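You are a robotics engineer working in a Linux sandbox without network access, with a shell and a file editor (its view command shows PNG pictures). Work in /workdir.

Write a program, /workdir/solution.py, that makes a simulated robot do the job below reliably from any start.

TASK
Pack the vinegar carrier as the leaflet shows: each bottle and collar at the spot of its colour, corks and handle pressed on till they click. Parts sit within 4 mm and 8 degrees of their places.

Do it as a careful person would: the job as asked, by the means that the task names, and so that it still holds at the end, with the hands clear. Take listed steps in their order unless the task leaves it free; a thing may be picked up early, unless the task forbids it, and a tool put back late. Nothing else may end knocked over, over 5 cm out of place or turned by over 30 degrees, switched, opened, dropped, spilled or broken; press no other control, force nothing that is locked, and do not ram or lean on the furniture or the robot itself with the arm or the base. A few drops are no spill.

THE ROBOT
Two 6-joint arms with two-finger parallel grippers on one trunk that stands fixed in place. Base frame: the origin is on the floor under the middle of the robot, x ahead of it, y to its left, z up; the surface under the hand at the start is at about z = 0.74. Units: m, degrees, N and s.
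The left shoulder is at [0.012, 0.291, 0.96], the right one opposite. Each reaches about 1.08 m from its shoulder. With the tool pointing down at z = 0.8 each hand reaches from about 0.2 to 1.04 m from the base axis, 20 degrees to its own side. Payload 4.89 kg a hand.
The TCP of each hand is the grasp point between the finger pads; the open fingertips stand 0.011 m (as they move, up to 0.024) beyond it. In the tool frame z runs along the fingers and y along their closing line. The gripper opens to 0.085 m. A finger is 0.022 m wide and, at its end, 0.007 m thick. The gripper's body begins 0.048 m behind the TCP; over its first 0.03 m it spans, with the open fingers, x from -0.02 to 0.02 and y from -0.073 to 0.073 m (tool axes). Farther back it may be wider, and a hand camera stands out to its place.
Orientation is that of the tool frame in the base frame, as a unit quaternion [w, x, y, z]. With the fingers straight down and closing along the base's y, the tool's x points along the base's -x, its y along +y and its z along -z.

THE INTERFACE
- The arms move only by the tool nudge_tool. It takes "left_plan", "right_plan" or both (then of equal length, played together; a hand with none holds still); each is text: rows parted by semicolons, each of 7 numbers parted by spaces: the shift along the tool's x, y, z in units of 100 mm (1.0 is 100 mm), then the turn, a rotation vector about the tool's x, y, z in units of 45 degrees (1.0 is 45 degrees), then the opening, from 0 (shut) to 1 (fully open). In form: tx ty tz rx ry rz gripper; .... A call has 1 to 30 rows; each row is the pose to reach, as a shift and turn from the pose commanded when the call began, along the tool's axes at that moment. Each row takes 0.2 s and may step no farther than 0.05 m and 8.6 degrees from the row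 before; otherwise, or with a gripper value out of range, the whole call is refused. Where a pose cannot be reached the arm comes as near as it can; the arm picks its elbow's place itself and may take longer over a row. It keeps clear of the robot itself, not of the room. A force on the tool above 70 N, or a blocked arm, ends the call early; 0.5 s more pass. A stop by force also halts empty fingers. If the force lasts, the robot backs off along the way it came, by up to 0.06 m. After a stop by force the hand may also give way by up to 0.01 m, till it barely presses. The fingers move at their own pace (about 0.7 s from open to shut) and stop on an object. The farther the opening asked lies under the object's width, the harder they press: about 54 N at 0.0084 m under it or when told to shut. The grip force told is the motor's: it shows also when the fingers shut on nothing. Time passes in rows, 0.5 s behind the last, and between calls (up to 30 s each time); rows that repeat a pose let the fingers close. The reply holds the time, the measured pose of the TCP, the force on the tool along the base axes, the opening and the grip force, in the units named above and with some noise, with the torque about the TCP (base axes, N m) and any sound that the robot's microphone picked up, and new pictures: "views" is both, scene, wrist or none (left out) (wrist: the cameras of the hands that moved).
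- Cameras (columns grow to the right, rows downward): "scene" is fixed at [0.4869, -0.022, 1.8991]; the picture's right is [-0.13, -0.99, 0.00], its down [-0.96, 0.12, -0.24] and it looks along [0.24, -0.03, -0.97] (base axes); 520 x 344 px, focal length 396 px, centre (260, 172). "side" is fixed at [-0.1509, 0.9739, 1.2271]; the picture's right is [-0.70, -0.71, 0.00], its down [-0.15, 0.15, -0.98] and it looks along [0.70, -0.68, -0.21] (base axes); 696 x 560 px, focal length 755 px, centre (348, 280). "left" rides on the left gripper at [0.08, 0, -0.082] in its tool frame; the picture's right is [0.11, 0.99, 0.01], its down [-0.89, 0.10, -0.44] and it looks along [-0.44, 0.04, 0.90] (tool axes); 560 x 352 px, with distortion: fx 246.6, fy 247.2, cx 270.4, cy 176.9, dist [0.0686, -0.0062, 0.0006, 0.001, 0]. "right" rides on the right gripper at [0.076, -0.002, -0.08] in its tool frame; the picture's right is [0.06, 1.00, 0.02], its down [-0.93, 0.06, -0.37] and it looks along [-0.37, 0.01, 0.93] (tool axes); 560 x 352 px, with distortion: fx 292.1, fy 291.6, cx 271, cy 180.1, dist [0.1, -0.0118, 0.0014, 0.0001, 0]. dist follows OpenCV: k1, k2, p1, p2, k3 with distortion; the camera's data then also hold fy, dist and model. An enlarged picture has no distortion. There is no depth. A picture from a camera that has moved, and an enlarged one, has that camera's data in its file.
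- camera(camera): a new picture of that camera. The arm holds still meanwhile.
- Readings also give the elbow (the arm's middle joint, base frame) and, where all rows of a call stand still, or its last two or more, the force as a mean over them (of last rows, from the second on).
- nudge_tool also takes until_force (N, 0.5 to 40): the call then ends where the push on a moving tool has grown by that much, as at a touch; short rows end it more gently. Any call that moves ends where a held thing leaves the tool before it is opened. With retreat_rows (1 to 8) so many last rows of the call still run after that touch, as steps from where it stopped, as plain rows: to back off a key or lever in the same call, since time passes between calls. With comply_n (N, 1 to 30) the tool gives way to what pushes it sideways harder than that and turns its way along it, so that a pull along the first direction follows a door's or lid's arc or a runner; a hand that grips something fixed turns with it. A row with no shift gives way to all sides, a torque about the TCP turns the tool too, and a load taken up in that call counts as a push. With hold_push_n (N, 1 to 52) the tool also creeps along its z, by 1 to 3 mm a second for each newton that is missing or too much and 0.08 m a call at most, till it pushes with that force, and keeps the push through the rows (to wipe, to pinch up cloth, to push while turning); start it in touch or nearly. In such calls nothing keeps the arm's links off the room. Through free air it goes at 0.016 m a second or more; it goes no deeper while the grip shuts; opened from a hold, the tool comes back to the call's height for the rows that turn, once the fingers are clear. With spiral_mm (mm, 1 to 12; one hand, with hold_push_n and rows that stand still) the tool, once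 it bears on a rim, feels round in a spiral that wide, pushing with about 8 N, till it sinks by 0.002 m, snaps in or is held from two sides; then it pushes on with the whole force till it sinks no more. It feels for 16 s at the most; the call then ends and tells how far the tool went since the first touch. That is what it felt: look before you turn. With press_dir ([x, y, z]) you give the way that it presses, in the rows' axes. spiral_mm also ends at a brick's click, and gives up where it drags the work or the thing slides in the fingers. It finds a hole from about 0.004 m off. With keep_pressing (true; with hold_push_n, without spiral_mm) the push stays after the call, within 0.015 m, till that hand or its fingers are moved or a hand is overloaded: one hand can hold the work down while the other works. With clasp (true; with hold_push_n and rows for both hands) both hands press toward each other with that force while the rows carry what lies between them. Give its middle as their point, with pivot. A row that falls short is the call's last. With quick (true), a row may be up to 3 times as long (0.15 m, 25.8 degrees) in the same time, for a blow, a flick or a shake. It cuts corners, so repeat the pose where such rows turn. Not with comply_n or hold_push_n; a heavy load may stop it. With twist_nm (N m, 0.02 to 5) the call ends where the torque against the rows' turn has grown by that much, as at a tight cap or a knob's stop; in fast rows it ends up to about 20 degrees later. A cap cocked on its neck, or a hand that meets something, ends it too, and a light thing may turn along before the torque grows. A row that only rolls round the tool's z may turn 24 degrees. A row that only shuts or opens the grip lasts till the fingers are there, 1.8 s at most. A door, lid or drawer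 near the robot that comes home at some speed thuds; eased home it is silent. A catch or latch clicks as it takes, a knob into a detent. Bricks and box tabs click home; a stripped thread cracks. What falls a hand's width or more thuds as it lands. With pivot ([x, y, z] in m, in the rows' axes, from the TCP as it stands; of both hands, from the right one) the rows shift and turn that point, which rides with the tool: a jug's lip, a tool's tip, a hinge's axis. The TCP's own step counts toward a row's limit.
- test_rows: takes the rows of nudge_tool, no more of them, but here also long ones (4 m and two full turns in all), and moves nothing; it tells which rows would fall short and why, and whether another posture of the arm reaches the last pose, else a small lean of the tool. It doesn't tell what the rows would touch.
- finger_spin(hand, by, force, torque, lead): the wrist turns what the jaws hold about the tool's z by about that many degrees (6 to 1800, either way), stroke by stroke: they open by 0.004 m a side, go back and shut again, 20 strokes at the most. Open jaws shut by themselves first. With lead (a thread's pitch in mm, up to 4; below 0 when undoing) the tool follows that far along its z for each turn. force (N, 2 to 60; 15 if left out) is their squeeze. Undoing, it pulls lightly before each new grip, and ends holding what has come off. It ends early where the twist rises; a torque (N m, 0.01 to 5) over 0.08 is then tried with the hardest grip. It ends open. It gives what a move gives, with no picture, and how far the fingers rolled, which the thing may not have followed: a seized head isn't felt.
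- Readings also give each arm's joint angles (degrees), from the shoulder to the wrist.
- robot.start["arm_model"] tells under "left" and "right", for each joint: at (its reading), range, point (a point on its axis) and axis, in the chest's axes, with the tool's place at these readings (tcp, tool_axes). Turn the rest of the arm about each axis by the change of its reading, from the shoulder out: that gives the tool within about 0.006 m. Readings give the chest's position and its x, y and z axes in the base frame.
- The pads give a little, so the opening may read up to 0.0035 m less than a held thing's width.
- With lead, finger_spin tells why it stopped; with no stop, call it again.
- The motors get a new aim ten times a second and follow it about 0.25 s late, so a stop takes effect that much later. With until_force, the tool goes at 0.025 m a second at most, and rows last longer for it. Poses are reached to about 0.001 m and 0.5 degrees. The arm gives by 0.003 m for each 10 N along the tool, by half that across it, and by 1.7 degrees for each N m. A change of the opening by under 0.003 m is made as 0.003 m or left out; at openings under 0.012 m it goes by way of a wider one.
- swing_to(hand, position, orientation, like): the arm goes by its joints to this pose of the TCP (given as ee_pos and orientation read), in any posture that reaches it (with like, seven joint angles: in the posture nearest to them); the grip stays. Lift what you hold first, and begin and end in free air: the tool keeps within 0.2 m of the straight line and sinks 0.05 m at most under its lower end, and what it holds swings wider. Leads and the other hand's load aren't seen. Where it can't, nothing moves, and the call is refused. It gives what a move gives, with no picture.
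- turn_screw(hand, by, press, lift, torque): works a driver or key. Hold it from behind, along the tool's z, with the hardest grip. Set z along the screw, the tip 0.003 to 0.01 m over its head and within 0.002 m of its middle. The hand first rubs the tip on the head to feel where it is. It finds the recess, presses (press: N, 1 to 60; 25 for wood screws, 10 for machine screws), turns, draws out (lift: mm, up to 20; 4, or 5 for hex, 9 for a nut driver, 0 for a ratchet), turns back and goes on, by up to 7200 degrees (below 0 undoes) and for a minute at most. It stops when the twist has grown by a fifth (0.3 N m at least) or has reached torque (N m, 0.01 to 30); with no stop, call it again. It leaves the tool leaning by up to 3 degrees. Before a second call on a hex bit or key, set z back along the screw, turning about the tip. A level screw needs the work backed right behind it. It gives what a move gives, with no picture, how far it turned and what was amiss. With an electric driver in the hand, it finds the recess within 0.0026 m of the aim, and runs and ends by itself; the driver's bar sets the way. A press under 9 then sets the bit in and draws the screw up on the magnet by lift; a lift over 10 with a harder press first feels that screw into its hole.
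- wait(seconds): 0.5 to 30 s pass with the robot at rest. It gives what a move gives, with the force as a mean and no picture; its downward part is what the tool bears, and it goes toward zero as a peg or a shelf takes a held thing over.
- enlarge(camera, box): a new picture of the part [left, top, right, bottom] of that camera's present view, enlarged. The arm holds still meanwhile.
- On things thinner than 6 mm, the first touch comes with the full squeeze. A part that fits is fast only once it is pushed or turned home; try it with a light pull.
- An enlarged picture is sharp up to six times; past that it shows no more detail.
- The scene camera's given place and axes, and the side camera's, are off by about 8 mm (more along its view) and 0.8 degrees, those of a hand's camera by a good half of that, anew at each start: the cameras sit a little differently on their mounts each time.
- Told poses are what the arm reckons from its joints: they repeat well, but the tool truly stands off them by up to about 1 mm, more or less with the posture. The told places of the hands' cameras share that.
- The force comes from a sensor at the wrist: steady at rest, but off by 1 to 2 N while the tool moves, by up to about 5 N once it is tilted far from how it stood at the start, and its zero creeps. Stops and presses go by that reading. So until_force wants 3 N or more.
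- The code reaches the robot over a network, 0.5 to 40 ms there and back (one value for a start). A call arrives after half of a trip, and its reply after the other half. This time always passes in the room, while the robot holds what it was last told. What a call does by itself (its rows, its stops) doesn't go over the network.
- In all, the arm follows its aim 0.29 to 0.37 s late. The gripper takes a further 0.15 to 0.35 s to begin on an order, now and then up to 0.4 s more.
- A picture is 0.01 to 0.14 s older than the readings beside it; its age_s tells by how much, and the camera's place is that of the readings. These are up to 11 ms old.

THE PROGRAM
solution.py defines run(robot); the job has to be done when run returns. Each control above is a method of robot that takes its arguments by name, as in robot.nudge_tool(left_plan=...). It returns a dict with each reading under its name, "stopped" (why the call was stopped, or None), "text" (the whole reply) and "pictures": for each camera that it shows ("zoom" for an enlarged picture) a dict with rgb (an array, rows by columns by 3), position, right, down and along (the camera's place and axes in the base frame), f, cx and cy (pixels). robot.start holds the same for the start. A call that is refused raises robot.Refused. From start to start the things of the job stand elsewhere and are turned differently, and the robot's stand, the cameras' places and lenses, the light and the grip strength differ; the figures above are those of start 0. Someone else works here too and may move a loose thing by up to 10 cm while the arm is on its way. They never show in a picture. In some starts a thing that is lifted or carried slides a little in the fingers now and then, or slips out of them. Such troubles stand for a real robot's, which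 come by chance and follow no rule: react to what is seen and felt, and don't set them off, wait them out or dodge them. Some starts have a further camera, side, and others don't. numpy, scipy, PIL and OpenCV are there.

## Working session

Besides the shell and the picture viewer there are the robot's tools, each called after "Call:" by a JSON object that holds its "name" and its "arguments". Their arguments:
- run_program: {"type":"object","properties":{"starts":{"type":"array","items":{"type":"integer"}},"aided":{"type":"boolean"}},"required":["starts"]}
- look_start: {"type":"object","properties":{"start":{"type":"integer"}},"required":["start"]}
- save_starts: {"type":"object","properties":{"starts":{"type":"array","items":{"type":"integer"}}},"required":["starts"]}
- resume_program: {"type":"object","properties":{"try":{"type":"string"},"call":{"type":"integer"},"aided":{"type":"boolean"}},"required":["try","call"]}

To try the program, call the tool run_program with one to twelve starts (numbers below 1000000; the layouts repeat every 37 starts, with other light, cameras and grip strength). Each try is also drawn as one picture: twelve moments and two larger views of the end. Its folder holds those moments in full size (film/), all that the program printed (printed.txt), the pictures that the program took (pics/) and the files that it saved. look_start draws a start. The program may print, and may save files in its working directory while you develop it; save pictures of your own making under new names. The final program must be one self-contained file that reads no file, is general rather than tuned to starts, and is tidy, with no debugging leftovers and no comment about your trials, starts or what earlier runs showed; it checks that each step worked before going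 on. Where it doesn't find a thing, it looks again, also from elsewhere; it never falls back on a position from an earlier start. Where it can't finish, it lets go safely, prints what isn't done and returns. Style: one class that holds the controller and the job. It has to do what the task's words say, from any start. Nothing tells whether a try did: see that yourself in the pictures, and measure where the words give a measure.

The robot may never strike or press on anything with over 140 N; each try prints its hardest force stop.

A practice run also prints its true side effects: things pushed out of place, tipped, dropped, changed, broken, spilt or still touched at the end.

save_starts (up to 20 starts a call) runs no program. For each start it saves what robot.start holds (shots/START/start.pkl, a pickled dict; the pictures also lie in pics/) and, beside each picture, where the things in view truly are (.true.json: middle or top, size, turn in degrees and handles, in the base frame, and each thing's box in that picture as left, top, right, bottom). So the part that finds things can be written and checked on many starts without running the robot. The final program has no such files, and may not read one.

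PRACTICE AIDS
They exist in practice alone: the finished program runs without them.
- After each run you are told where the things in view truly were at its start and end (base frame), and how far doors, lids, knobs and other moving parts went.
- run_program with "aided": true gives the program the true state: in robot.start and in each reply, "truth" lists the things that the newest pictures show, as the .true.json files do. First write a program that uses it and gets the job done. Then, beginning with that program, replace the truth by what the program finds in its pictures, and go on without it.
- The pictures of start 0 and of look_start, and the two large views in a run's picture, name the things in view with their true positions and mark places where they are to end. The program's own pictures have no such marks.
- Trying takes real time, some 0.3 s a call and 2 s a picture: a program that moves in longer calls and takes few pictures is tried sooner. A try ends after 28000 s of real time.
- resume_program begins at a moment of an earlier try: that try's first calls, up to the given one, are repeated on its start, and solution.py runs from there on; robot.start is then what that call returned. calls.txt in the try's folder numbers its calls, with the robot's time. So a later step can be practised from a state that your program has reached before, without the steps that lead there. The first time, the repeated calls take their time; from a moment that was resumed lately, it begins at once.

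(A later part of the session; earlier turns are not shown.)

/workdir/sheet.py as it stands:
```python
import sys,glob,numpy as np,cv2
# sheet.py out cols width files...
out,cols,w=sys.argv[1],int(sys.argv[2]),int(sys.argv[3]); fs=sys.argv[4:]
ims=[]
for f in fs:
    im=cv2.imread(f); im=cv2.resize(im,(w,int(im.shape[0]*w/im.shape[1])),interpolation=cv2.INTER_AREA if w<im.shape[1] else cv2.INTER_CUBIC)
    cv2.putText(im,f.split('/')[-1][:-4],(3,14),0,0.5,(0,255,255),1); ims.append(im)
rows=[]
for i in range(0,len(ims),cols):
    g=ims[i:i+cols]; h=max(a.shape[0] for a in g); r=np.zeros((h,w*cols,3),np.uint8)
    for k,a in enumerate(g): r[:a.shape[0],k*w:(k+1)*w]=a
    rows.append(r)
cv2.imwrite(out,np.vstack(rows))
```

```bash
cd /workdir && ls runs/032_start67/ | head -80 && wc -l src/*.py solution.py
```

```text
calls.txt
film
film.png
log.pkl
log.txt
m005_leaflet.jpg
m006_carrier.jpg
m007_red_bottle.jpg
m008_green_bottle.jpg
m009_yellow_bottle.jpg
m010_handle.jpg
m011_rack.jpg
m012_red_collar.jpg
m013_green_collar.jpg
m014_yellow_collar.jpg
m015_cork.jpg
m016_cork.jpg
m017_cork.jpg
m028_carrier.jpg
m038_calib.jpg
m038_calib1.jpg
m038_calib2.jpg
m038_calib3.jpg
m040_carrier.jpg
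m042_yellow_bottle.jpg
m043_cork.jpg
m050_carrier.jpg
m060_calib.jpg
m060_calib1.jpg
m060_calib2.jpg
m060_calib3.jpg
m064_carrier.jpg
m066_cork.jpg
m073_calib.jpg
m073_carrier.jpg
m076_carrier.jpg
m078_carrier.jpg
m080_yellow_bottle.jpg
m087_calib.jpg
m087_carrier.jpg
m090_carrier.jpg
m092_carrier.jpg
m094_yellow_bottle.jpg
m095_cork.jpg
m102_calib.jpg
m102_carrier.jpg
m105_carrier.jpg
m107_carrier.jpg
m109_yellow_bottle.jpg
m110_cork.jpg
m117_calib.jpg
m117_carrier.jpg
m120_carrier.jpg
m122_carrier.jpg
m124_yellow_bottle.jpg
m125_green_collar.jpg
m126_cork.jpg
m133_calib.jpg
m133_carrier.jpg
pics
printed.txt
solution.py
   298 src/a_shapes.py
   231 src/b_vision.py
   169 src/c_find.py
   145 src/d_arms.py
   940 src/e_job.py
  1783 solution.py
  3566 total
```

```bash
cd /workdir && cat src/b_vision.py
```

```text
# ---------------------------------------------------------------- pictures

def camera_pose(picture):
    pose = pose_of(picture["position"])
    axes = np.array([picture["right"], picture["down"], picture["along"]], float).T
    pose[:3, :3] = Rotation.from_matrix(axes).as_matrix()
    return pose


def make_view(picture, mount=np.eye(4), bias=(0, 0, 0), blinds=()):
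    """A picture made ready for measuring. Its layers are brightness and two colour contrasts.
    `mount` and `bias` correct the camera's told pose; `blinds` block the sight."""
    rgb, f, centre = np.asarray(picture["rgb"]), picture["f"], np.array([picture["cx"], picture["cy"]])
    if picture.get("dist") is not None:
        lens = np.array([[f, 0, centre[0]], [0, picture["fy"], centre[1]], [0, 0, 1]])
        ideal = np.array([[f, 0, centre[0]], [0, f, centre[1]], [0, 0, 1]])
        maps = cv2.initUndistortRectifyMap(lens, np.array(picture["dist"], float), None, ideal,
                                           rgb.shape[1::-1], cv2.CV_32FC1)
        rgb = cv2.remap(rgb, *maps, cv2.INTER_LINEAR, borderMode=cv2.BORDER_REPLICATE)
    red, green, blue = cv2.split(cv2.GaussianBlur(rgb.astype(np.float32), (0, 0), 1.4))
    brightness = cv2.GaussianBlur(rgb.astype(np.float32).mean(2), (0, 0), 0.9)
    layers = cv2.merge([brightness, 1.5 * (red - green), 0.6 * (red + green) - 1.2 * blue])
    return SimpleNamespace(rgb=rgb, layers=layers, f=f, centre=centre - 0.5, size=np.array(rgb.shape[1::-1]),
                           pose=shifted(camera_pose(picture), bias) @ mount, blinds=list(blinds), cache={})


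def project(view, points, pose=None):
    pose = view.pose if pose is None else pose
    local = (points - pose[:3, 3]) @ pose[:3, :3]
    return view.centre + view.f * local[..., :2] / local[..., 2:].clip(min=0.01)


def pixels_per_metre(view, points):
    return view.f / ((points - view.pose[:3, 3]) @ view.pose[:3, 2]).clip(min=0.01)


def in_frame(view, pixels, margin=3):
    return ((pixels >= margin) & (pixels < view.size - margin)).all(-1)


def sample(image, pixels):
    """Interpolated values at a two-dimensional array of pixels."""
    pixels = pixels.astype(np.float32)
    return np.concatenate([cv2.remap(image, pixels[start:start + 30000], None, cv2.INTER_LINEAR,
                                     borderMode=cv2.BORDER_REPLICATE)
                           for start in range(0, len(pixels), 30000)])


def without_border(image):
    image[[0, -1]] = 0
    image[:, [0, -1]] = 0
    return image


def edge_noise(view):
    """Size of the layers' slope where there is no edge."""
    if "noise" not in view.cache:
        slope = (view.layers[::3, 2:] - view.layers[::3, :-2]) / 2
        view.cache["noise"] = float(np.median(length(slope))) + 0.1
    return view.cache["noise"]


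def edge_field(view, blur):
    """Edge directions as double-angle vectors, about 1 long on any clear edge, spread over `blur` pixels."""
    blur = max(0.5, round(2 * blur) / 2)
    if blur not in view.cache:
        gx, gy = (cv2.Sobel(view.layers, cv2.CV_32F, *order, scale=1 / 8) for order in ((1, 0), (0, 1)))
        xx, yy, xy = (gx * gx).sum(2), (gy * gy).sum(2), (gx * gy).sum(2)
        tensor = cv2.GaussianBlur(cv2.merge([xx - yy, 2 * xy, xx + yy]), (0, 0), blur)
        floor = (2.5 * edge_noise(view)) ** 2
        field = cv2.GaussianBlur(tensor[..., :2] / (tensor[..., 2:] + floor), (0, 0), blur / 2)
        view.cache[blur] = without_border(field)
    return view.cache[blur]


def visible_edges(view, model, pose, scale, bodies=()):
    """Outline points (shape's frame, unscaled) that the view shows, with pixels and unit normals."""
    eye = view.pose[:3, 3]
    edges = outline(model, apply(inverse(pose), eye) / scale)
    points = apply(pose, edges[:, :3] * scale)
    pixels = project(view, points)
    along = unit(project(view, points + 0.1 * MM * edges[:, 3:] @ pose[:3, :3].T) - pixels)
    shown = in_frame(view, pixels) & ~hidden(points, eye, [*view.blinds, *bodies])
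    return SimpleNamespace(points=edges[shown, :3], pixels=pixels[shown], share=shown.mean(),
                           normals=along[shown][:, ::-1] * (1, -1),
                           density=pixels_per_metre(view, points[shown]))


def match_edges(view, edges, reach):
    """Looks across each outline point, within `reach` metres, for the picture's edge.
    Adds where it is (`found`), how far off in pixels (`off`) and how clear, 0 to 1."""
    span = np.maximum(reach * edges.density, 2.0)[:, None]
    steps = np.linspace(-1, 1, 2 * int(min(span.max(), 30) * 1.5) + 3)
    across, along = edges.normals[:, None], edges.normals[:, None, ::-1] * (1, -1)
    line = edges.pixels[:, None] + (steps * span)[..., None] * across
    breadth = (1.5 * MM * edges.density).clip(max=8)
    strip = [line + part * breadth[:, None, None] * along for part in np.linspace(-1, 1, 5)]

    def slope(way):
        return length(np.mean([sample(view.layers, at + way) - sample(view.layers, at - way) for at in strip], 0)) / 2

    strength, sideways = slope(across), slope(along)
    before, here, after = strength[:, :-2], strength[:, 1:-1], strength[:, 2:]
    clear = (here - 1.5 * sideways[:, 1:-1]).clip(min=0) * (here >= before) * (here > after)
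    rows, best = np.arange(len(line)), (np.sqrt(clear) * (1 - 0.7 * steps[1:-1] ** 2)).argmax(1)
    a, b, c = before[rows, best], here[rows, best], after[rows, best]
    between = (0.5 * (a - c) / np.minimum(a - 2 * b + c, -1e-9)).clip(-0.5, 0.5)
    edges.off = (steps[best + 1] + between * (steps[1] - steps[0])) * span[:, 0]
    edges.found = edges.pixels + edges.off[:, None] * edges.normals
    edges.clear = (clear[rows, best] * np.sqrt(1 + breadth / 2) / (2 * edge_noise(view)) - 0.4).clip(0, 1)
    return edges


def support_of(edges):
    """The share of an outline that lies on edges: in all, and of the parts that face the worst way."""
    hits = edges.clear * (np.abs(edges.off) < np.maximum(0.6 * MM * edges.density, 1.0))
    facing = (edges.normals @ ring(1, 0)[:, :2].T) ** 2 + 0.005
    return hits.mean(), (hits @ facing / facing.sum(0)).min()


def fit(views, model, pose, scale, slack, bodies=(), reaches=(3, 2, 1.2, 0.8, 0.6), axes=np.eye(3),
        loose_mount=False):
    """Draws a shape's outline onto the edges in the views.

    `slack` tells how far the guess may be off: shift along the axes (mm), turn about them, and
    size (percent); 0 holds a value fixed. With `loose_mount` the camera's mount is fitted too,
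    and the views' poses are corrected. `share` in the result is how much of the outline is in
    sight, and `support` how much of that lies on edges."""
    slack = np.r_[slack, np.multiply((3, 3, 7, 0.4, 0.4, 0.4), loose_mount)]
    free, values = np.flatnonzero(slack), np.zeros(13)
    pivot = apply(pose, model.middle * scale)
    cameras = [view.pose for view in views]

    def state(v):
        return (pose_of(pivot + axes @ v[:3] * MM, axes @ v[3:6]) @ shifted(pose, -pivot),
                scale * (1 + v[6] / 100), pose_of(v[7:10] * MM, v[10:]))

    def matches(reach):
        where, size, mount = state(values)
        result = []
        for view, camera in zip(views, cameras):
            view.pose = camera @ mount
            edges = visible_edges(view, model, where, size, bodies)
            if len(edges.points) >= 8:
                edges.tolerance = np.maximum(0.3 * reach * MM * edges.density, 0.5)
                result.append((view, camera, match_edges(view, edges, reach * MM)))
        return result

    def misses(v, pairs):
        where, size, mount = state(v)
        return np.concatenate([((project(view, apply(where, e.points * size), camera @ mount) - e.found)
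                                * e.normals).sum(1) / e.tolerance for view, camera, e in pairs])

    for reach in reaches:
        pairs = matches(reach)
        if not pairs or not len(free):
            break
        clear = np.concatenate([edges.clear for _, _, edges in pairs])
        miss = misses(values, pairs)
        slopes = np.stack([(misses(values + 0.01 * np.eye(13)[k], pairs) - miss) / 0.01 for k in free], 1)
        step = np.zeros(len(free))
        for _ in range(5):
            weighted = slopes.T * clear / (1 + (miss + slopes @ step) ** 2)
            step = -np.linalg.solve(weighted @ slopes + np.diag(slack[free] ** -2),
                                    weighted @ miss + values[free] * slack[free] ** -2)
        values[free] += step
    shown = [edges for _, _, edges in matches(0.8)]
    where, size, mount = state(values)
    support, weakest = np.mean([support_of(edges) for edges in shown] or [(0, 0)], 0)
    return SimpleNamespace(model=model, pose=where, scale=size, mount=mount, support=support, weakest=weakest,
                           share=max([edges.share for edges in shown], default=0.0))


def best_of(results):
    return max(results, key=lambda result: result.support * min(1, result.share / 0.35) - 0.1 * result.model.tipped)


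def edge_scores(view, model, pose, scale, offsets, step, bodies=()):
    """How well the outline lies along edges when the thing is shifted by each offset."""
    edges = visible_edges(view, model, pose, scale, bodies)
    if edges.share < 0.2:
        return np.zeros(len(offsets))
    thin = slice(None, None, 1 + len(edges.points) // 160)
    points, (nx, ny) = apply(pose, edges.points[thin] * scale), edges.normals[thin].T
    field = edge_field(view, 0.4 * step * np.median(edges.density))
    found = sample(field, project(view, points + offsets[:, None]))
    return (found * np.c_[nx * nx - ny * ny, 2 * nx * ny]).sum(2).mean(1)


def search(view, model, poses, scale, offsets, step, bodies=(), count=1):
    """Among the poses, each shifted by the offsets, those that suit the edges best, with their scores."""
    scores = np.array([edge_scores(view, model, pose, scale, offsets, step, bodies) for pose in poses])
    best, found = scores.max(0), []
    while len(found) < count and best.max() > -np.inf:
        index = best.argmax()
        found.append((best[index], shifted(poses[scores[:, index].argmax()], offsets[index])))
        best[length(offsets - offsets[index]) < 2.2 * MM] = -np.inf
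    return found


def swung(model, pose, swing):
    """The pose, turned on the table by up to `swing` either way."""
    turns = np.linspace(-swing, swing, 9) if swing < 90 else np.arange(0, 360, 0.3 / model.radius)
    return [turned_in_place(pose, (0, 0, turn)) for turn in ([0] if model.round else turns)]


def identify(view, models, scales, guess, doubt, bodies, rough=False):
    """The best fit of one of the models, at one of the sizes, within `doubt` of a guess; a tipped
    model has to fit clearly better. `rough` allows for a camera whose mount hasn't been measured."""
    step, results = max(MM, doubt / 10), []
    reaches = (5, 4, 3, 2, 1.5, 1, 0.8) if rough else (2, 1.5, 1, 0.8, 0.6)
    for model, scale in product(models, scales):
        if model.tipped and results and best_of(results).support > 0.8:
            break
        poses = swung(model, guess, 180 if len(models) > 1 else 300 * doubt)
        slack = (5, 5, 0, 0, 0, 0 if model.round else 5, len(scales) > 1)
        for _, pose in search(view, model, poses, scale, disc(doubt, step), step, bodies, 1 if rough else 5):
            results.append(fit([copy(view)], model, pose, scale, slack, bodies, reaches, loose_mount=rough))
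            if results[-1].support > 0.88:
                break
    return best_of(results)


def as_told(view, result):
    """A fitted pose, shifted to where the camera would see it if its mount were as told.
    All things in one camera's sight then share one error."""
    eye, foot = view.pose[:3, 3], result.pose[:3, 3]
    ray = apply(view.pose @ inverse(view.pose @ result.mount), foot) - eye
    return shifted(result.pose, eye + ray * (foot[2] - eye[2]) / ray[2] - foot)
```

```bash
cd /workdir && python3 sheet.py v/s3.png 2 560 runs/032_start67/m050_carrier.jpg runs/032_start67/m060_calib.jpg runs/032_start67/m060_calib1.jpg runs/032_start67/m060_calib2.jpg runs/032_start67/m073_carrier.jpg runs/032_start67/m038_calib.jpg; cat src/e_job.py | sed -n 1,470p
```

```text
# ---------------------------------------------------------------- the job

GRIP_ROOM = 0.016   # how much wider than a thing the fingers open
SAFE_GAP = 0.004    # how far the hand keeps from other things
MARGIN = 0.04       # how far the table is taken to reach beyond the middle of a thing on it
# How each kind goes in: the height over its place at which it meets a rim, the step
# of the search there, the force that ends the way down, and how far short of home that may be.
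FITS = {"bottle": (WALL - FLOOR, 2.2 * MM, 5, 5 * MM), "collar": (BOTTLE_HEIGHT - COLLAR_SEAT, 1.1 * MM, 4, 15 * MM),
        "cork": (CORK_STEM, 1.3 * MM, 10, 6 * MM), "handle": (PEG_TOP - POST_TOP, 1.6 * MM, 10, 6 * MM)}


class Packer:
    """Drives the robot and does the job. A step that fails raises RuntimeError and is tried again."""

    def __init__(self, robot):
        self.robot, self.now = robot, robot.start
        self.troubles = (RuntimeError, robot.Refused)
        self.table = 0.74
        self.scene = self.make_camera("scene")
        self.hands = [self.make_hand("left", 1), self.make_hand("right", -1)]
        self.carrier, self.handle = make_thing("carrier"), make_thing("handle")
        self.bottles, self.collars = ([make_thing(kind, colour) for colour in COLOURS]
                                      for kind in ("bottle", "collar"))
        self.corks = [make_thing("cork") for _ in COLOURS]
        for bottle, collar, cork in zip(self.bottles, self.collars, self.corks):
            bottle.base, collar.base, cork.base = self.carrier, bottle, bottle
        self.handle.base = self.carrier
        self.parts = [*self.bottles, *self.collars, *self.corks, self.handle]
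        self.kit = [self.carrier, *self.bottles, self.handle, make_thing("rack"), *self.collars, *self.corks]
        self.things = [make_thing("leaflet"), *self.kit]
        self.front = self.order = None
        self.on_table = [hand.aim[:3, 3] + (MARGIN, 0, 0) for hand in self.hands]
        self.in_work = self.carrier

    def make_camera(self, name):
        return SimpleNamespace(name=name, lens=make_view(self.robot.start["pictures"][name]),
                               mount=np.eye(4), bias=np.zeros(3), calibrated=False)

    def make_hand(self, name, side):
        """`aim` is the commanded pose. Of a held thing, `grip` is its pose in the tool's frame and
        `seeming` how that last looked; `door` is the way out for a bottle between the posts."""
        hand = self.make_camera(name)
        hand.side, hand.foot = side, np.array([0.06, 0.42 * side, 0.96])
        hand.aim, hand.opening = told_pose(self.now, name), FULL_OPENING
        hand.rig = inverse(hand.aim) @ hand.lens.pose
        hand.rest = tool_pose((0.32, 0.04 + 0.46 * side, 1.12), 0)
        hand.held = hand.width = hand.grip = hand.seeming = hand.door = None
        return hand

    # ------------------------------------------------------------ moving

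    def tool(self, hand):
        return shifted(told_pose(self.now, hand.name), hand.bias)

    def reading(self, hand, name):
        return self.now[f"{hand.name}_{name}"]

    def play(self, hand, poses, **options):
        """One call of rows; tells whether it was stopped. The commanded pose is reckoned
        along and drawn toward the readings."""
        steps = [inverse(hand.aim) @ pose for pose in poses]
        rows = [[*(step[:3, 3] * 10), *(turn_of(step) / 45), hand.opening / FULL_OPENING] for step in steps]
        plan = "; ".join(" ".join(f"{value:.5f}" for value in row) for row in rows)
        self.now = self.robot.nudge_tool(**{f"{hand.name}_plan": plan}, **options)
        self.in_work.clicked |= any(sound in str(self.now.get("heard")) for sound in ("snap", "click"))
        aim, told, push = poses[-1], self.tool(hand), self.reading(hand, "wrist_force")[2]
        if push > 10:
            told = shifted(told, (0, 0, -GIVE * push))
        if self.now["stopped"] or "hold_push_n" in options:
            aim = at_height(aim, told[2, 3])
        shift, turn = told[:3, 3] - aim[:3, 3], turn_of(told @ inverse(aim))
        gain = 1 if length(shift) > 0.005 or length(turn) > 2 else 0.25
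        hand.aim = shifted(turned_in_place(aim, gain * turn), gain * shift)
        return bool(self.now["stopped"])

    def move(self, hand, *goals, pace=0.04, **options):
        """Moves straight through the goals; tells whether it was stopped on the way."""
        poses = []
        for goal in goals:
            poses += rows_to(hand, poses[-1] if poses else hand.aim, goal, pace)
        while poses:
            far_round = any(length(turn_of(inverse(hand.aim) @ pose)) > 170 for pose in poses[20:30])
            count = 20 if far_round else 30
            if self.play(hand, poses[:count], **options):
                return True
            poses = poses[count:]
        return False

    def go(self, hand, *goals, **options):
        """Moves through what should be free air."""
        if self.move(hand, *goals, **options) or length(self.reading(hand, "wrist_force")) > 30:
            raise RuntimeError(self.now["stopped"] or "the hand has met something")

    def descend(self, hand, tool, thing):
        """Goes down toward a thing's level; close to tall things, slowly and ready to stop."""
        if clearance(hand, tool, 0.05, self.obstacles(thing, above=0.04)) > 0.025:
            self.go(hand, tool)
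        else:
            self.go(hand, tool, pace=0.01, until_force=8)

    def lower(self, hand, z, force, pace=0.004):
        """Goes down to a height or to a touch; tells how far over that height it ends."""
        self.move(hand, at_height(hand.aim, z), pace=pace, until_force=force)
        return self.tool(hand)[2, 3] - z

    def rise(self, hand, height=TRAVEL):
        if hand.aim[2, 3] < self.table + height - 0.01:
            self.go(hand, at_height(hand.aim, self.table + height))

    def park(self, hand):
        if apart(hand.aim, hand.rest) > 0.02:
            self.rise(hand)
            self.go(hand, hand.rest)

    def hover(self, hand, tool, height=TRAVEL):
        """Brings the hand over a pose, clear of everything, with the other one out of the way."""
        for other in self.hands:
            if other is not hand:
                self.park(other)
        self.rise(hand, height)
        self.go(hand, at_height(tool, self.table + height))

    def set_fingers(self, hand, opening):
        hand.opening = float(np.clip(opening, 0, FULL_OPENING))
        self.play(hand, [hand.aim] * 3)

    # ------------------------------------------------------------ what stands where

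    def bodies(self, thing=None):
        """The bodies of all things whose places are known, but for this one."""
        return bodies_of(other for other in self.things
                         if other is not thing and (self.carrier if other.seated else other).known)

    def obstacles(self, thing=None, above=-1.0, missing=True):
        """Points on all things but this one. Missing things may count where they were last seen."""
        others = [other for other in self.things
                  if other is not thing and other.pose is not None and (missing or other.known)]
        points = np.vstack([apply(other.pose, other.model.points * other.scale) for other in others] + [[(9, 9, 9)]])
        return points[points[:, 2] > self.table + above]

    def room(self, points, thing=None, above=-1.0):
        """Level distance from each point to the nearest thing but this one."""
        return cKDTree(self.obstacles(thing, above)[:, :2]).query(points[..., :2])[0]

    def over_table(self, points):
        """The table is known to lie between the things on it and the places where it was felt."""
        known = np.array(self.on_table + [thing.pose[:3, 3] for thing in self.things if thing.known])
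        sides = ConvexHull(known[:, :2]).equations
        return (points[..., :2] @ sides[:, :2].T + sides[:, 2]).max(-1) < MARGIN

    def put(self, thing, pose):
        """Notes a thing's pose; what sits on it goes along."""
        for part in self.parts:
            if part.seated and part.base is thing:
                self.put(part, pose @ inverse(thing.pose) @ part.pose)
        thing.pose, thing.known = pose, True

    def place_of(self, part):
        """The pose in which a part is to end, with the carrier's axes."""
        if part.kind == "bottle":
            seat = ((self.order.index(part.colour) - 1) * CELL_PITCH, 0, FLOOR)
        else:
            seat = (0, 0, {"collar": COLLAR_SEAT, "cork": BOTTLE_HEIGHT - CORK_STEM, "handle": POST_TOP}[part.kind])
        return pose_of(apply(part.base.pose, np.array(seat) * part.scale), (0, 0, heading_of(self.carrier.pose)))

    # ------------------------------------------------------------ looking

    def look(self, camera, points=None):
        """A view from the camera, enlarged around the points if there are any."""
        pose, blinds = shifted(camera.lens.pose, camera.bias), []
        if camera is not self.scene:
            pose = self.tool(camera) @ camera.rig @ camera.mount
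            blinds = placed(finger_bodies(self.reading(camera, "opening")), self.tool(camera))
            if camera.held:
                camera.held.pose = self.tool(camera) @ camera.grip
        if points is None:
            picture = self.robot.camera(camera=camera.name)["pictures"][camera.name]
        else:
            size = camera.lens.size
            pixels = project(camera.lens, points, pose).clip(0, size)
            half = size / 2 * np.clip(((np.ptp(pixels, axis=0) + 16) / size).max(), 0.2, 0.98)
            middle = ((pixels.min(0) + pixels.max(0)) / 2).clip(half, size - half)
            box = [int(round(value)) for value in (*(middle - half), *(middle + half))]
            picture = self.robot.enlarge(camera=camera.name, box=box)["pictures"]["zoom"]
        return make_view(picture, camera.mount, camera.bias, blinds)

    def look_at(self, camera, thing, pose, doubt):
        """An enlarged view of the thing; of a packed bottle, only its neck."""
        corners = thing.model.corners
        if thing.kind == "bottle" and thing.done:
            corners = corners[corners[:, 2] > 0.1]
        corners = apply(pose, corners * thing.scale)
        return self.look(camera, np.vstack([corners + offset for offset in disc(doubt, doubt)]))

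    def measure(self, camera, thing, doubt, guess=None):
        """Finds the thing within `doubt` of where it is thought to be; tells whether it is there.
        If the doubt is great, so is that about which side it lies on."""
        guess = thing.pose if guess is None else guess
        unsized = thing.pose is None or not any(hand.calibrated for hand in self.hands)
        scales = np.arange(0.92, 1.09, 0.02) if unsized and thing.kind in LANDMARKS else [thing.scale]
        models = ways_to_lie(thing) if doubt > 0.01 else [thing.model]
        view, bodies = self.look_at(camera, thing, guess, doubt), self.bodies(thing)
        result = identify(view, models, scales, guess, doubt, bodies, rough=not camera.calibrated)
        pose, least = result.pose, 0.5
        if camera is self.scene:
            pose, least = as_told(view, result), 0.42
        elif camera.calibrated:
            least = 0.38 if apart(pose, guess) < 0.002 and thing is not self.handle else 0.55
            if thing.kind in LOOKALIKES and pose[2, 3] < self.table + 0.01 and result.support < 0.75:
                least = max(least, identify(view, [LOOKALIKES[thing.kind]], scales, pose, 0.012, bodies).support)
            if thing is self.carrier and thing.known and apart(pose, guess) < 0.0035:
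                pose = shifted(pose, 0.6 * (guess - pose)[:3, 3])
        if result.support < least or result.weakest < 0.7 * least or result.share < 0.2:
            return False
        thing.model, thing.labelled = result.model, thing.labelled and apart(pose, guess) < 0.005
        self.put(thing, pose)
        for other in self.kit if thing is self.carrier else [thing]:
            other.scale = result.scale
        return True

    def spot(self, camera, view=None):
        """Looks all over one picture for the things whose places aren't known.
        The carrier has to be found first, or pieces of it would pass for parts."""
        view = view or self.look(camera)
        for thing in self.things:
            if thing.known or thing.seated or (self.carrier.pose is None and thing.kind not in LANDMARKS):
                continue
            for guess in sightings(view, thing, self.table, self.bodies())[:3]:
                if guess.merit > 0.3 and self.confirm(camera, thing, guess):
                    break
        green, yellow = self.bottles[1:]
        if all(bottle.known and not bottle.tried for bottle in (green, yellow)) and green.warmth > yellow.warmth:
            green.pose, green.warmth, yellow.pose, yellow.warmth = yellow.pose, yellow.warmth, green.pose, green.warmth
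            green.labelled = yellow.labelled = False

    def confirm(self, camera, thing, guess):
        pose = guess.pose
        if thing is self.carrier and self.order and abs(wrapped(heading_of(pose) - heading_of(thing.pose))) > 90:
            pose = turned_in_place(pose, (0, 0, 180))
        thing.model, thing.warmth, thing.labelled = guess.model, guess.warmth, False
        return self.measure(camera, thing, max(0.015, thing.model.radius / 10), pose)

    def review(self, hand):
        """Checks in one picture that the things under the hand stand where they are thought to."""
        view = self.look(hand)
        for thing in self.things:
            if not thing.known or thing.seated or thing is hand.held or apart(thing.pose, hand.aim) > 0.25:
                continue
            bodies = self.bodies(thing)
            if visible_edges(view, thing.model, thing.pose, thing.scale, bodies).share < 0.6:
                continue
            _, pose = search(view, thing.model, swung(thing.model, thing.pose, 2), thing.scale,
                             disc(0.016, 0.002), 0.002, bodies)[0]
            result = fit([view], thing.model, pose, thing.scale, (5, 5, 0, 0, 0, 0, 0), bodies)
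            if result.weakest < 0.45 or apart(result.pose, thing.pose) > 0.003:
                thing.known = self.measure(hand, thing, 0.025)
        if any(thing.pose is not None and not thing.known for thing in self.things):
            self.spot(hand, view)

    def survey(self):
        """Looks for the missing things from the scene camera, with the hands out of its sight."""
        for hand in self.hands:
            self.park(hand)
        self.spot(self.scene)

    def find(self, thing):
        """Looks for a missing thing: from the scene camera, then from the hands all over the table.
        Tells whether its place is known."""
        if thing.known:
            return True
        self.survey()
        if thing.kind in LOOKALIKES and (not thing.known or thing.misses % 3 == 2):
            for other in self.collars + self.corks:     # from afar, one may have been taken for another
                other.known = other.seated
        near = next((other.pose[:3, 3] for other in (thing, self.carrier) if other.pose is not None), (0.7, 0, 0))
        places = sorted(grid((0.55, 0.8), (-0.35, -0.1, 0.15, 0.4)), key=lambda place: length((place - near)[:2]))
        for place, turn in [(near, 0), (near, 120), (near, -120)] + [(place, 0) for place in places]:
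            if not thing.known:
                hand = self.nearest_hand(place)
                self.hover(hand, lookout(hand, place, bearing(place - hand.foot) + turn), TRAVEL + 0.05)
                self.spot(hand)
        return thing.known

    def need(self, *things):
        for thing in things:
            if not self.find(thing):
                thing.misses += 1
                raise RuntimeError(f"the {thing.name} is not to be seen")

    def nearest_hand(self, place):
        return min(self.hands, key=lambda hand: length((place - hand.foot)[:2]))

    def hand_over(self, pose):
        return min(self.hands, key=lambda hand: apart(hand.aim, pose))

    def stations(self, hand, thing):
        """Poses from which the hand's camera shows the thing from several sides, the best first."""
        def sight(tool):
            view, tool = copy(hand.lens), within_reach(hand, at_height(tool, self.table + TRAVEL))
            view.pose, view.blinds = tool @ hand.rig, placed(finger_bodies(hand.opening), tool)
            return min(0.8, visible_edges(view, thing.model, thing.pose, thing.scale, self.bodies(thing)).share)

        place = thing.pose[:3, 3]
        headings = bearing(place - hand.foot) + np.array([0, 72, 144, -72, -144])
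        return sorted((lookout(hand, place - 0.06 * toward(heading), heading) for heading in headings),
                      key=sight, reverse=True)

    def examine(self, thing, label=False):
        """Measures a loose thing from over it and checks what stands around it.
        With `label`, goes round a bottle until its label shows."""
        self.need(thing)
        hand = self.nearest_hand(thing.pose[:3, 3])
        hand.opening = width_of(thing) + GRIP_ROOM
        for tool in self.stations(hand, thing):
            self.hover(hand, tool)
            thing.known = self.measure(hand, thing, 0.025)
            self.review(hand)
            if thing.known and (not label or thing.model.tipped or thing.labelled or self.read_label(hand, thing)):
                break
        if not thing.known:
            thing.misses += 1
            raise RuntimeError(f"the {thing.name} is not where it was")

    def read_label(self, hand, bottle, expected=None):
        way = label_bearing(self.look_at(hand, bottle, bottle.pose, 0.003), bottle, self.bodies(bottle), expected)
        if way is not None:
            bottle.pose, bottle.labelled = pose_of(bottle.pose[:3, 3], (0, 0, way)), True
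        return way is not None

    # ------------------------------------------------------------ getting ready

    def feel_table(self, hand):
        """Touches the table where the whole arm has room, until a height has come out twice."""
        places = grid(np.arange(0.49, 0.8, 0.03), np.arange(-0.33, 0.34, 0.03))
        tools = [tool_pose(place + (0, 0, self.table + tip_reach(0)), 0) for place in places]
        tall = self.obstacles(above=0.04)
        gaps = [clearance(hand, tool, 0, tall) if reaches(hand, tool) else -1 for tool in tools]
        costs = length(places - (0, 0.1 * hand.side, 0)) - 30 * np.minimum(self.room(places), gaps).clip(max=0.05)
        heights = [self.table for other in self.hands if other.calibrated]
        hand.opening = 0.0
        for _ in range(5):
            place, tool = places[costs.argmin()], tools[costs.argmin()]
            costs += (0.15 - length(places - place)).clip(min=0)
            self.hover(hand, tool)
            self.descend(hand, shifted(tool, (0, 0, 0.04)), None)
            self.lower(hand, tool[2, 3] - 0.024, 4, pace=0.0025)
            stop, height = self.now["stopped"], self.tool(hand)[2, 3] - tip_reach(0)
            self.rise(hand)
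            if stop and "blocked" not in stop:
                self.on_table.append(place + (MARGIN, 0, 0))
                if any(abs(height - other) < 0.002 for other in heights):
                    return height
                heights.append(height)
        raise RuntimeError("the table was not felt")

    def calibrate(self, hand):
        """Measures the table's height, the camera's mount, the kit's size and the carrier's pose."""
        first = not any(other.calibrated for other in self.hands)
        rise = np.array([0, 0, self.feel_table(hand) - self.table])
        if first:
            self.shift_scene(rise)
        else:
            hand.bias, hand.aim = hand.bias - rise, shifted(hand.aim, -rise)
        hand.opening = FULL_OPENING
        carrier, views = self.carrier, []
        self.hover(hand, lookout(hand, carrier.pose[:3, 3], bearing(carrier.pose[:3, 3] - hand.foot)))
        seen = carrier.pose
        if not self.measure(hand, carrier, 0.04):
            carrier.known = False
            raise RuntimeError("the carrier is not where it was seen")
        yaw, stations = heading_of(carrier.pose), []
        for turn, ahead, aside, height in ((90, -0.08, 0, 0), (-90, -0.08, 0, 0), (0, 0.02, 0.06, 0.06),
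                                           (180, 0.02, 0.06, 0.02)):
            place = carrier.pose[:3, 3] + ahead * toward(yaw + turn) + aside * toward(yaw + turn + 90)
            stations.append((lookout(hand, place, yaw + turn), TRAVEL + height))
        for tool, height in sorted(stations, key=lambda station: arm_for(hand, station[0]).twist):
            self.hover(hand, tool, height)
            views.append(self.look_at(hand, carrier, carrier.pose, 0.015))
        result = fit(views, carrier.model, carrier.pose, carrier.scale, (10, 10, 0, 0, 0, 3, 3 if first else 0.05),
                     self.bodies(carrier), (12, 10, 8, 6, 4, 3, 2, 1.5, 1.2, 1, 0.8), loose_mount=True)
        if result.support < 0.6:
            raise RuntimeError("the views of the carrier do not agree")
        if first:
            self.shift_scene(result.pose[:3, 3] - seen[:3, 3])
        hand.mount, hand.calibrated, carrier.pose = hand.mount @ result.mount, True, result.pose
        for thing in self.kit:
            thing.scale = result.scale
        self.read_spots(views)

    def shift_scene(self, shift):
        """Corrects the scene camera, and all that it has seen, by what a hand has measured."""
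        self.table += shift[2]
        self.scene.bias = self.scene.bias + shift
        for thing in self.things:
            if thing.pose is not None:
                thing.pose = shifted(thing.pose, shift)

    def read_spots(self, views):
        for view in views:
            votes = spot_votes(view, self.carrier, self.bodies(self.carrier))
            ranked = sorted(votes, key=votes.get, reverse=True)
            if ranked and votes[ranked[0]] > max(0.5, votes[ranked[1]] + 0.15):
                self.front, self.order = ranked[0]

    def seek_spots(self):
        """Looks at the carrier's walls from further places until the spots are read."""
        middle, yaw = self.carrier.pose[:3, 3], heading_of(self.carrier.pose)
        for turn in (90, -90, 55, -55, 125, -125):
            if self.order:
                return
            place = middle - 0.14 * toward(yaw + turn)
            hand = self.nearest_hand(place)
            self.hover(hand, lookout(hand, place, yaw + turn))
            if self.measure(hand, self.carrier, 0.01):
                self.read_spots([self.look_at(hand, self.carrier, self.carrier.pose, 0.005)])
        if not self.order:
            raise RuntimeError("the coloured spots could not be read")

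    def prepare(self):
        """Finds all things, measures the cameras, and gets the carrier within reach of both hands."""
        carrier = self.carrier
        self.need(carrier)
        first = self.nearest_hand(carrier.pose[:3, 3])
        if not first.calibrated:
            self.survey()
            self.calibrate(first)
        self.examine(carrier)
        self.need(*self.parts)
        self.on_table += [part.pose[:3, 3] for part in self.parts]
        near = self.shared(apply(carrier.pose, grid((-CELL_PITCH, CELL_PITCH), (0,)))).all()
        if not near and carrier.moves < 3 and next(self.free_places(carrier, carrier.model), None) is not None:
            self.bring_near(carrier)
            self.examine(carrier)
        for hand in self.hands:
            if not hand.calibrated:
                self.calibrate(hand)
        self.seek_spots()

    # ------------------------------------------------------------ planning

    def grasps(self, hand, thing, lean, deliver):
        """Poses of the TCP that grip the thing where it is. On a thing that has tipped over,
        the hand leans so that it can stand it up. A far handle may be fetched by its edges."""
        yaw, width = heading_of(thing.pose), width_of(thing)
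        if thing.kind == "carrier":
            options = [(end * POST_AT, yaw + turn) for end in (-1, 1) for turn in (-90, 90)]
        elif thing.kind == "handle":
            along = POST_AT - hand.rig[0, 3] + 0.008    # one hole is then under the camera
            options = [(-along, yaw), (along, yaw + 180)] * (lean <= 20 or not deliver)
            options += [] if deliver else product((-0.07, 0.07), (yaw, yaw + 180))
        else:
            options = [(0, yaw + turn) for turn in range(0, 360, 5 if thing.model.round else 180)]
        for along, heading in options:
            pinch = apply(own_pose(thing), np.array([along, 0, thing.model.pad]) * thing.scale)
            ways = [heading + 180] + [heading] * (lean > 0)
            if thing.model.tipped and thing.kind != "collar" and not thing.model.round:
                ways = [yaw + 180]
            elif thing.kind == "handle" and not deliver and 0 < lean <= 20:
                ways.append(bearing(pinch - hand.foot))
            for way in ways:
                tool = leaned(tool_pose(pinch, heading), way, lean) @ pose_of((0, 0, PAD - tip_reach(width)))
                yield shifted(tool, (0, 0, max(0, self.table + 3 * MM - lowest_tip(tool, width))))

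    def delivery(self, hand, part, grip):
        """The pose of the TCP that puts the part in its place, with the fingers across the carrier
        and a label toward the spots; or None."""
        place, tools = self.place_of(part), []
        for turn in (0, 180):
```

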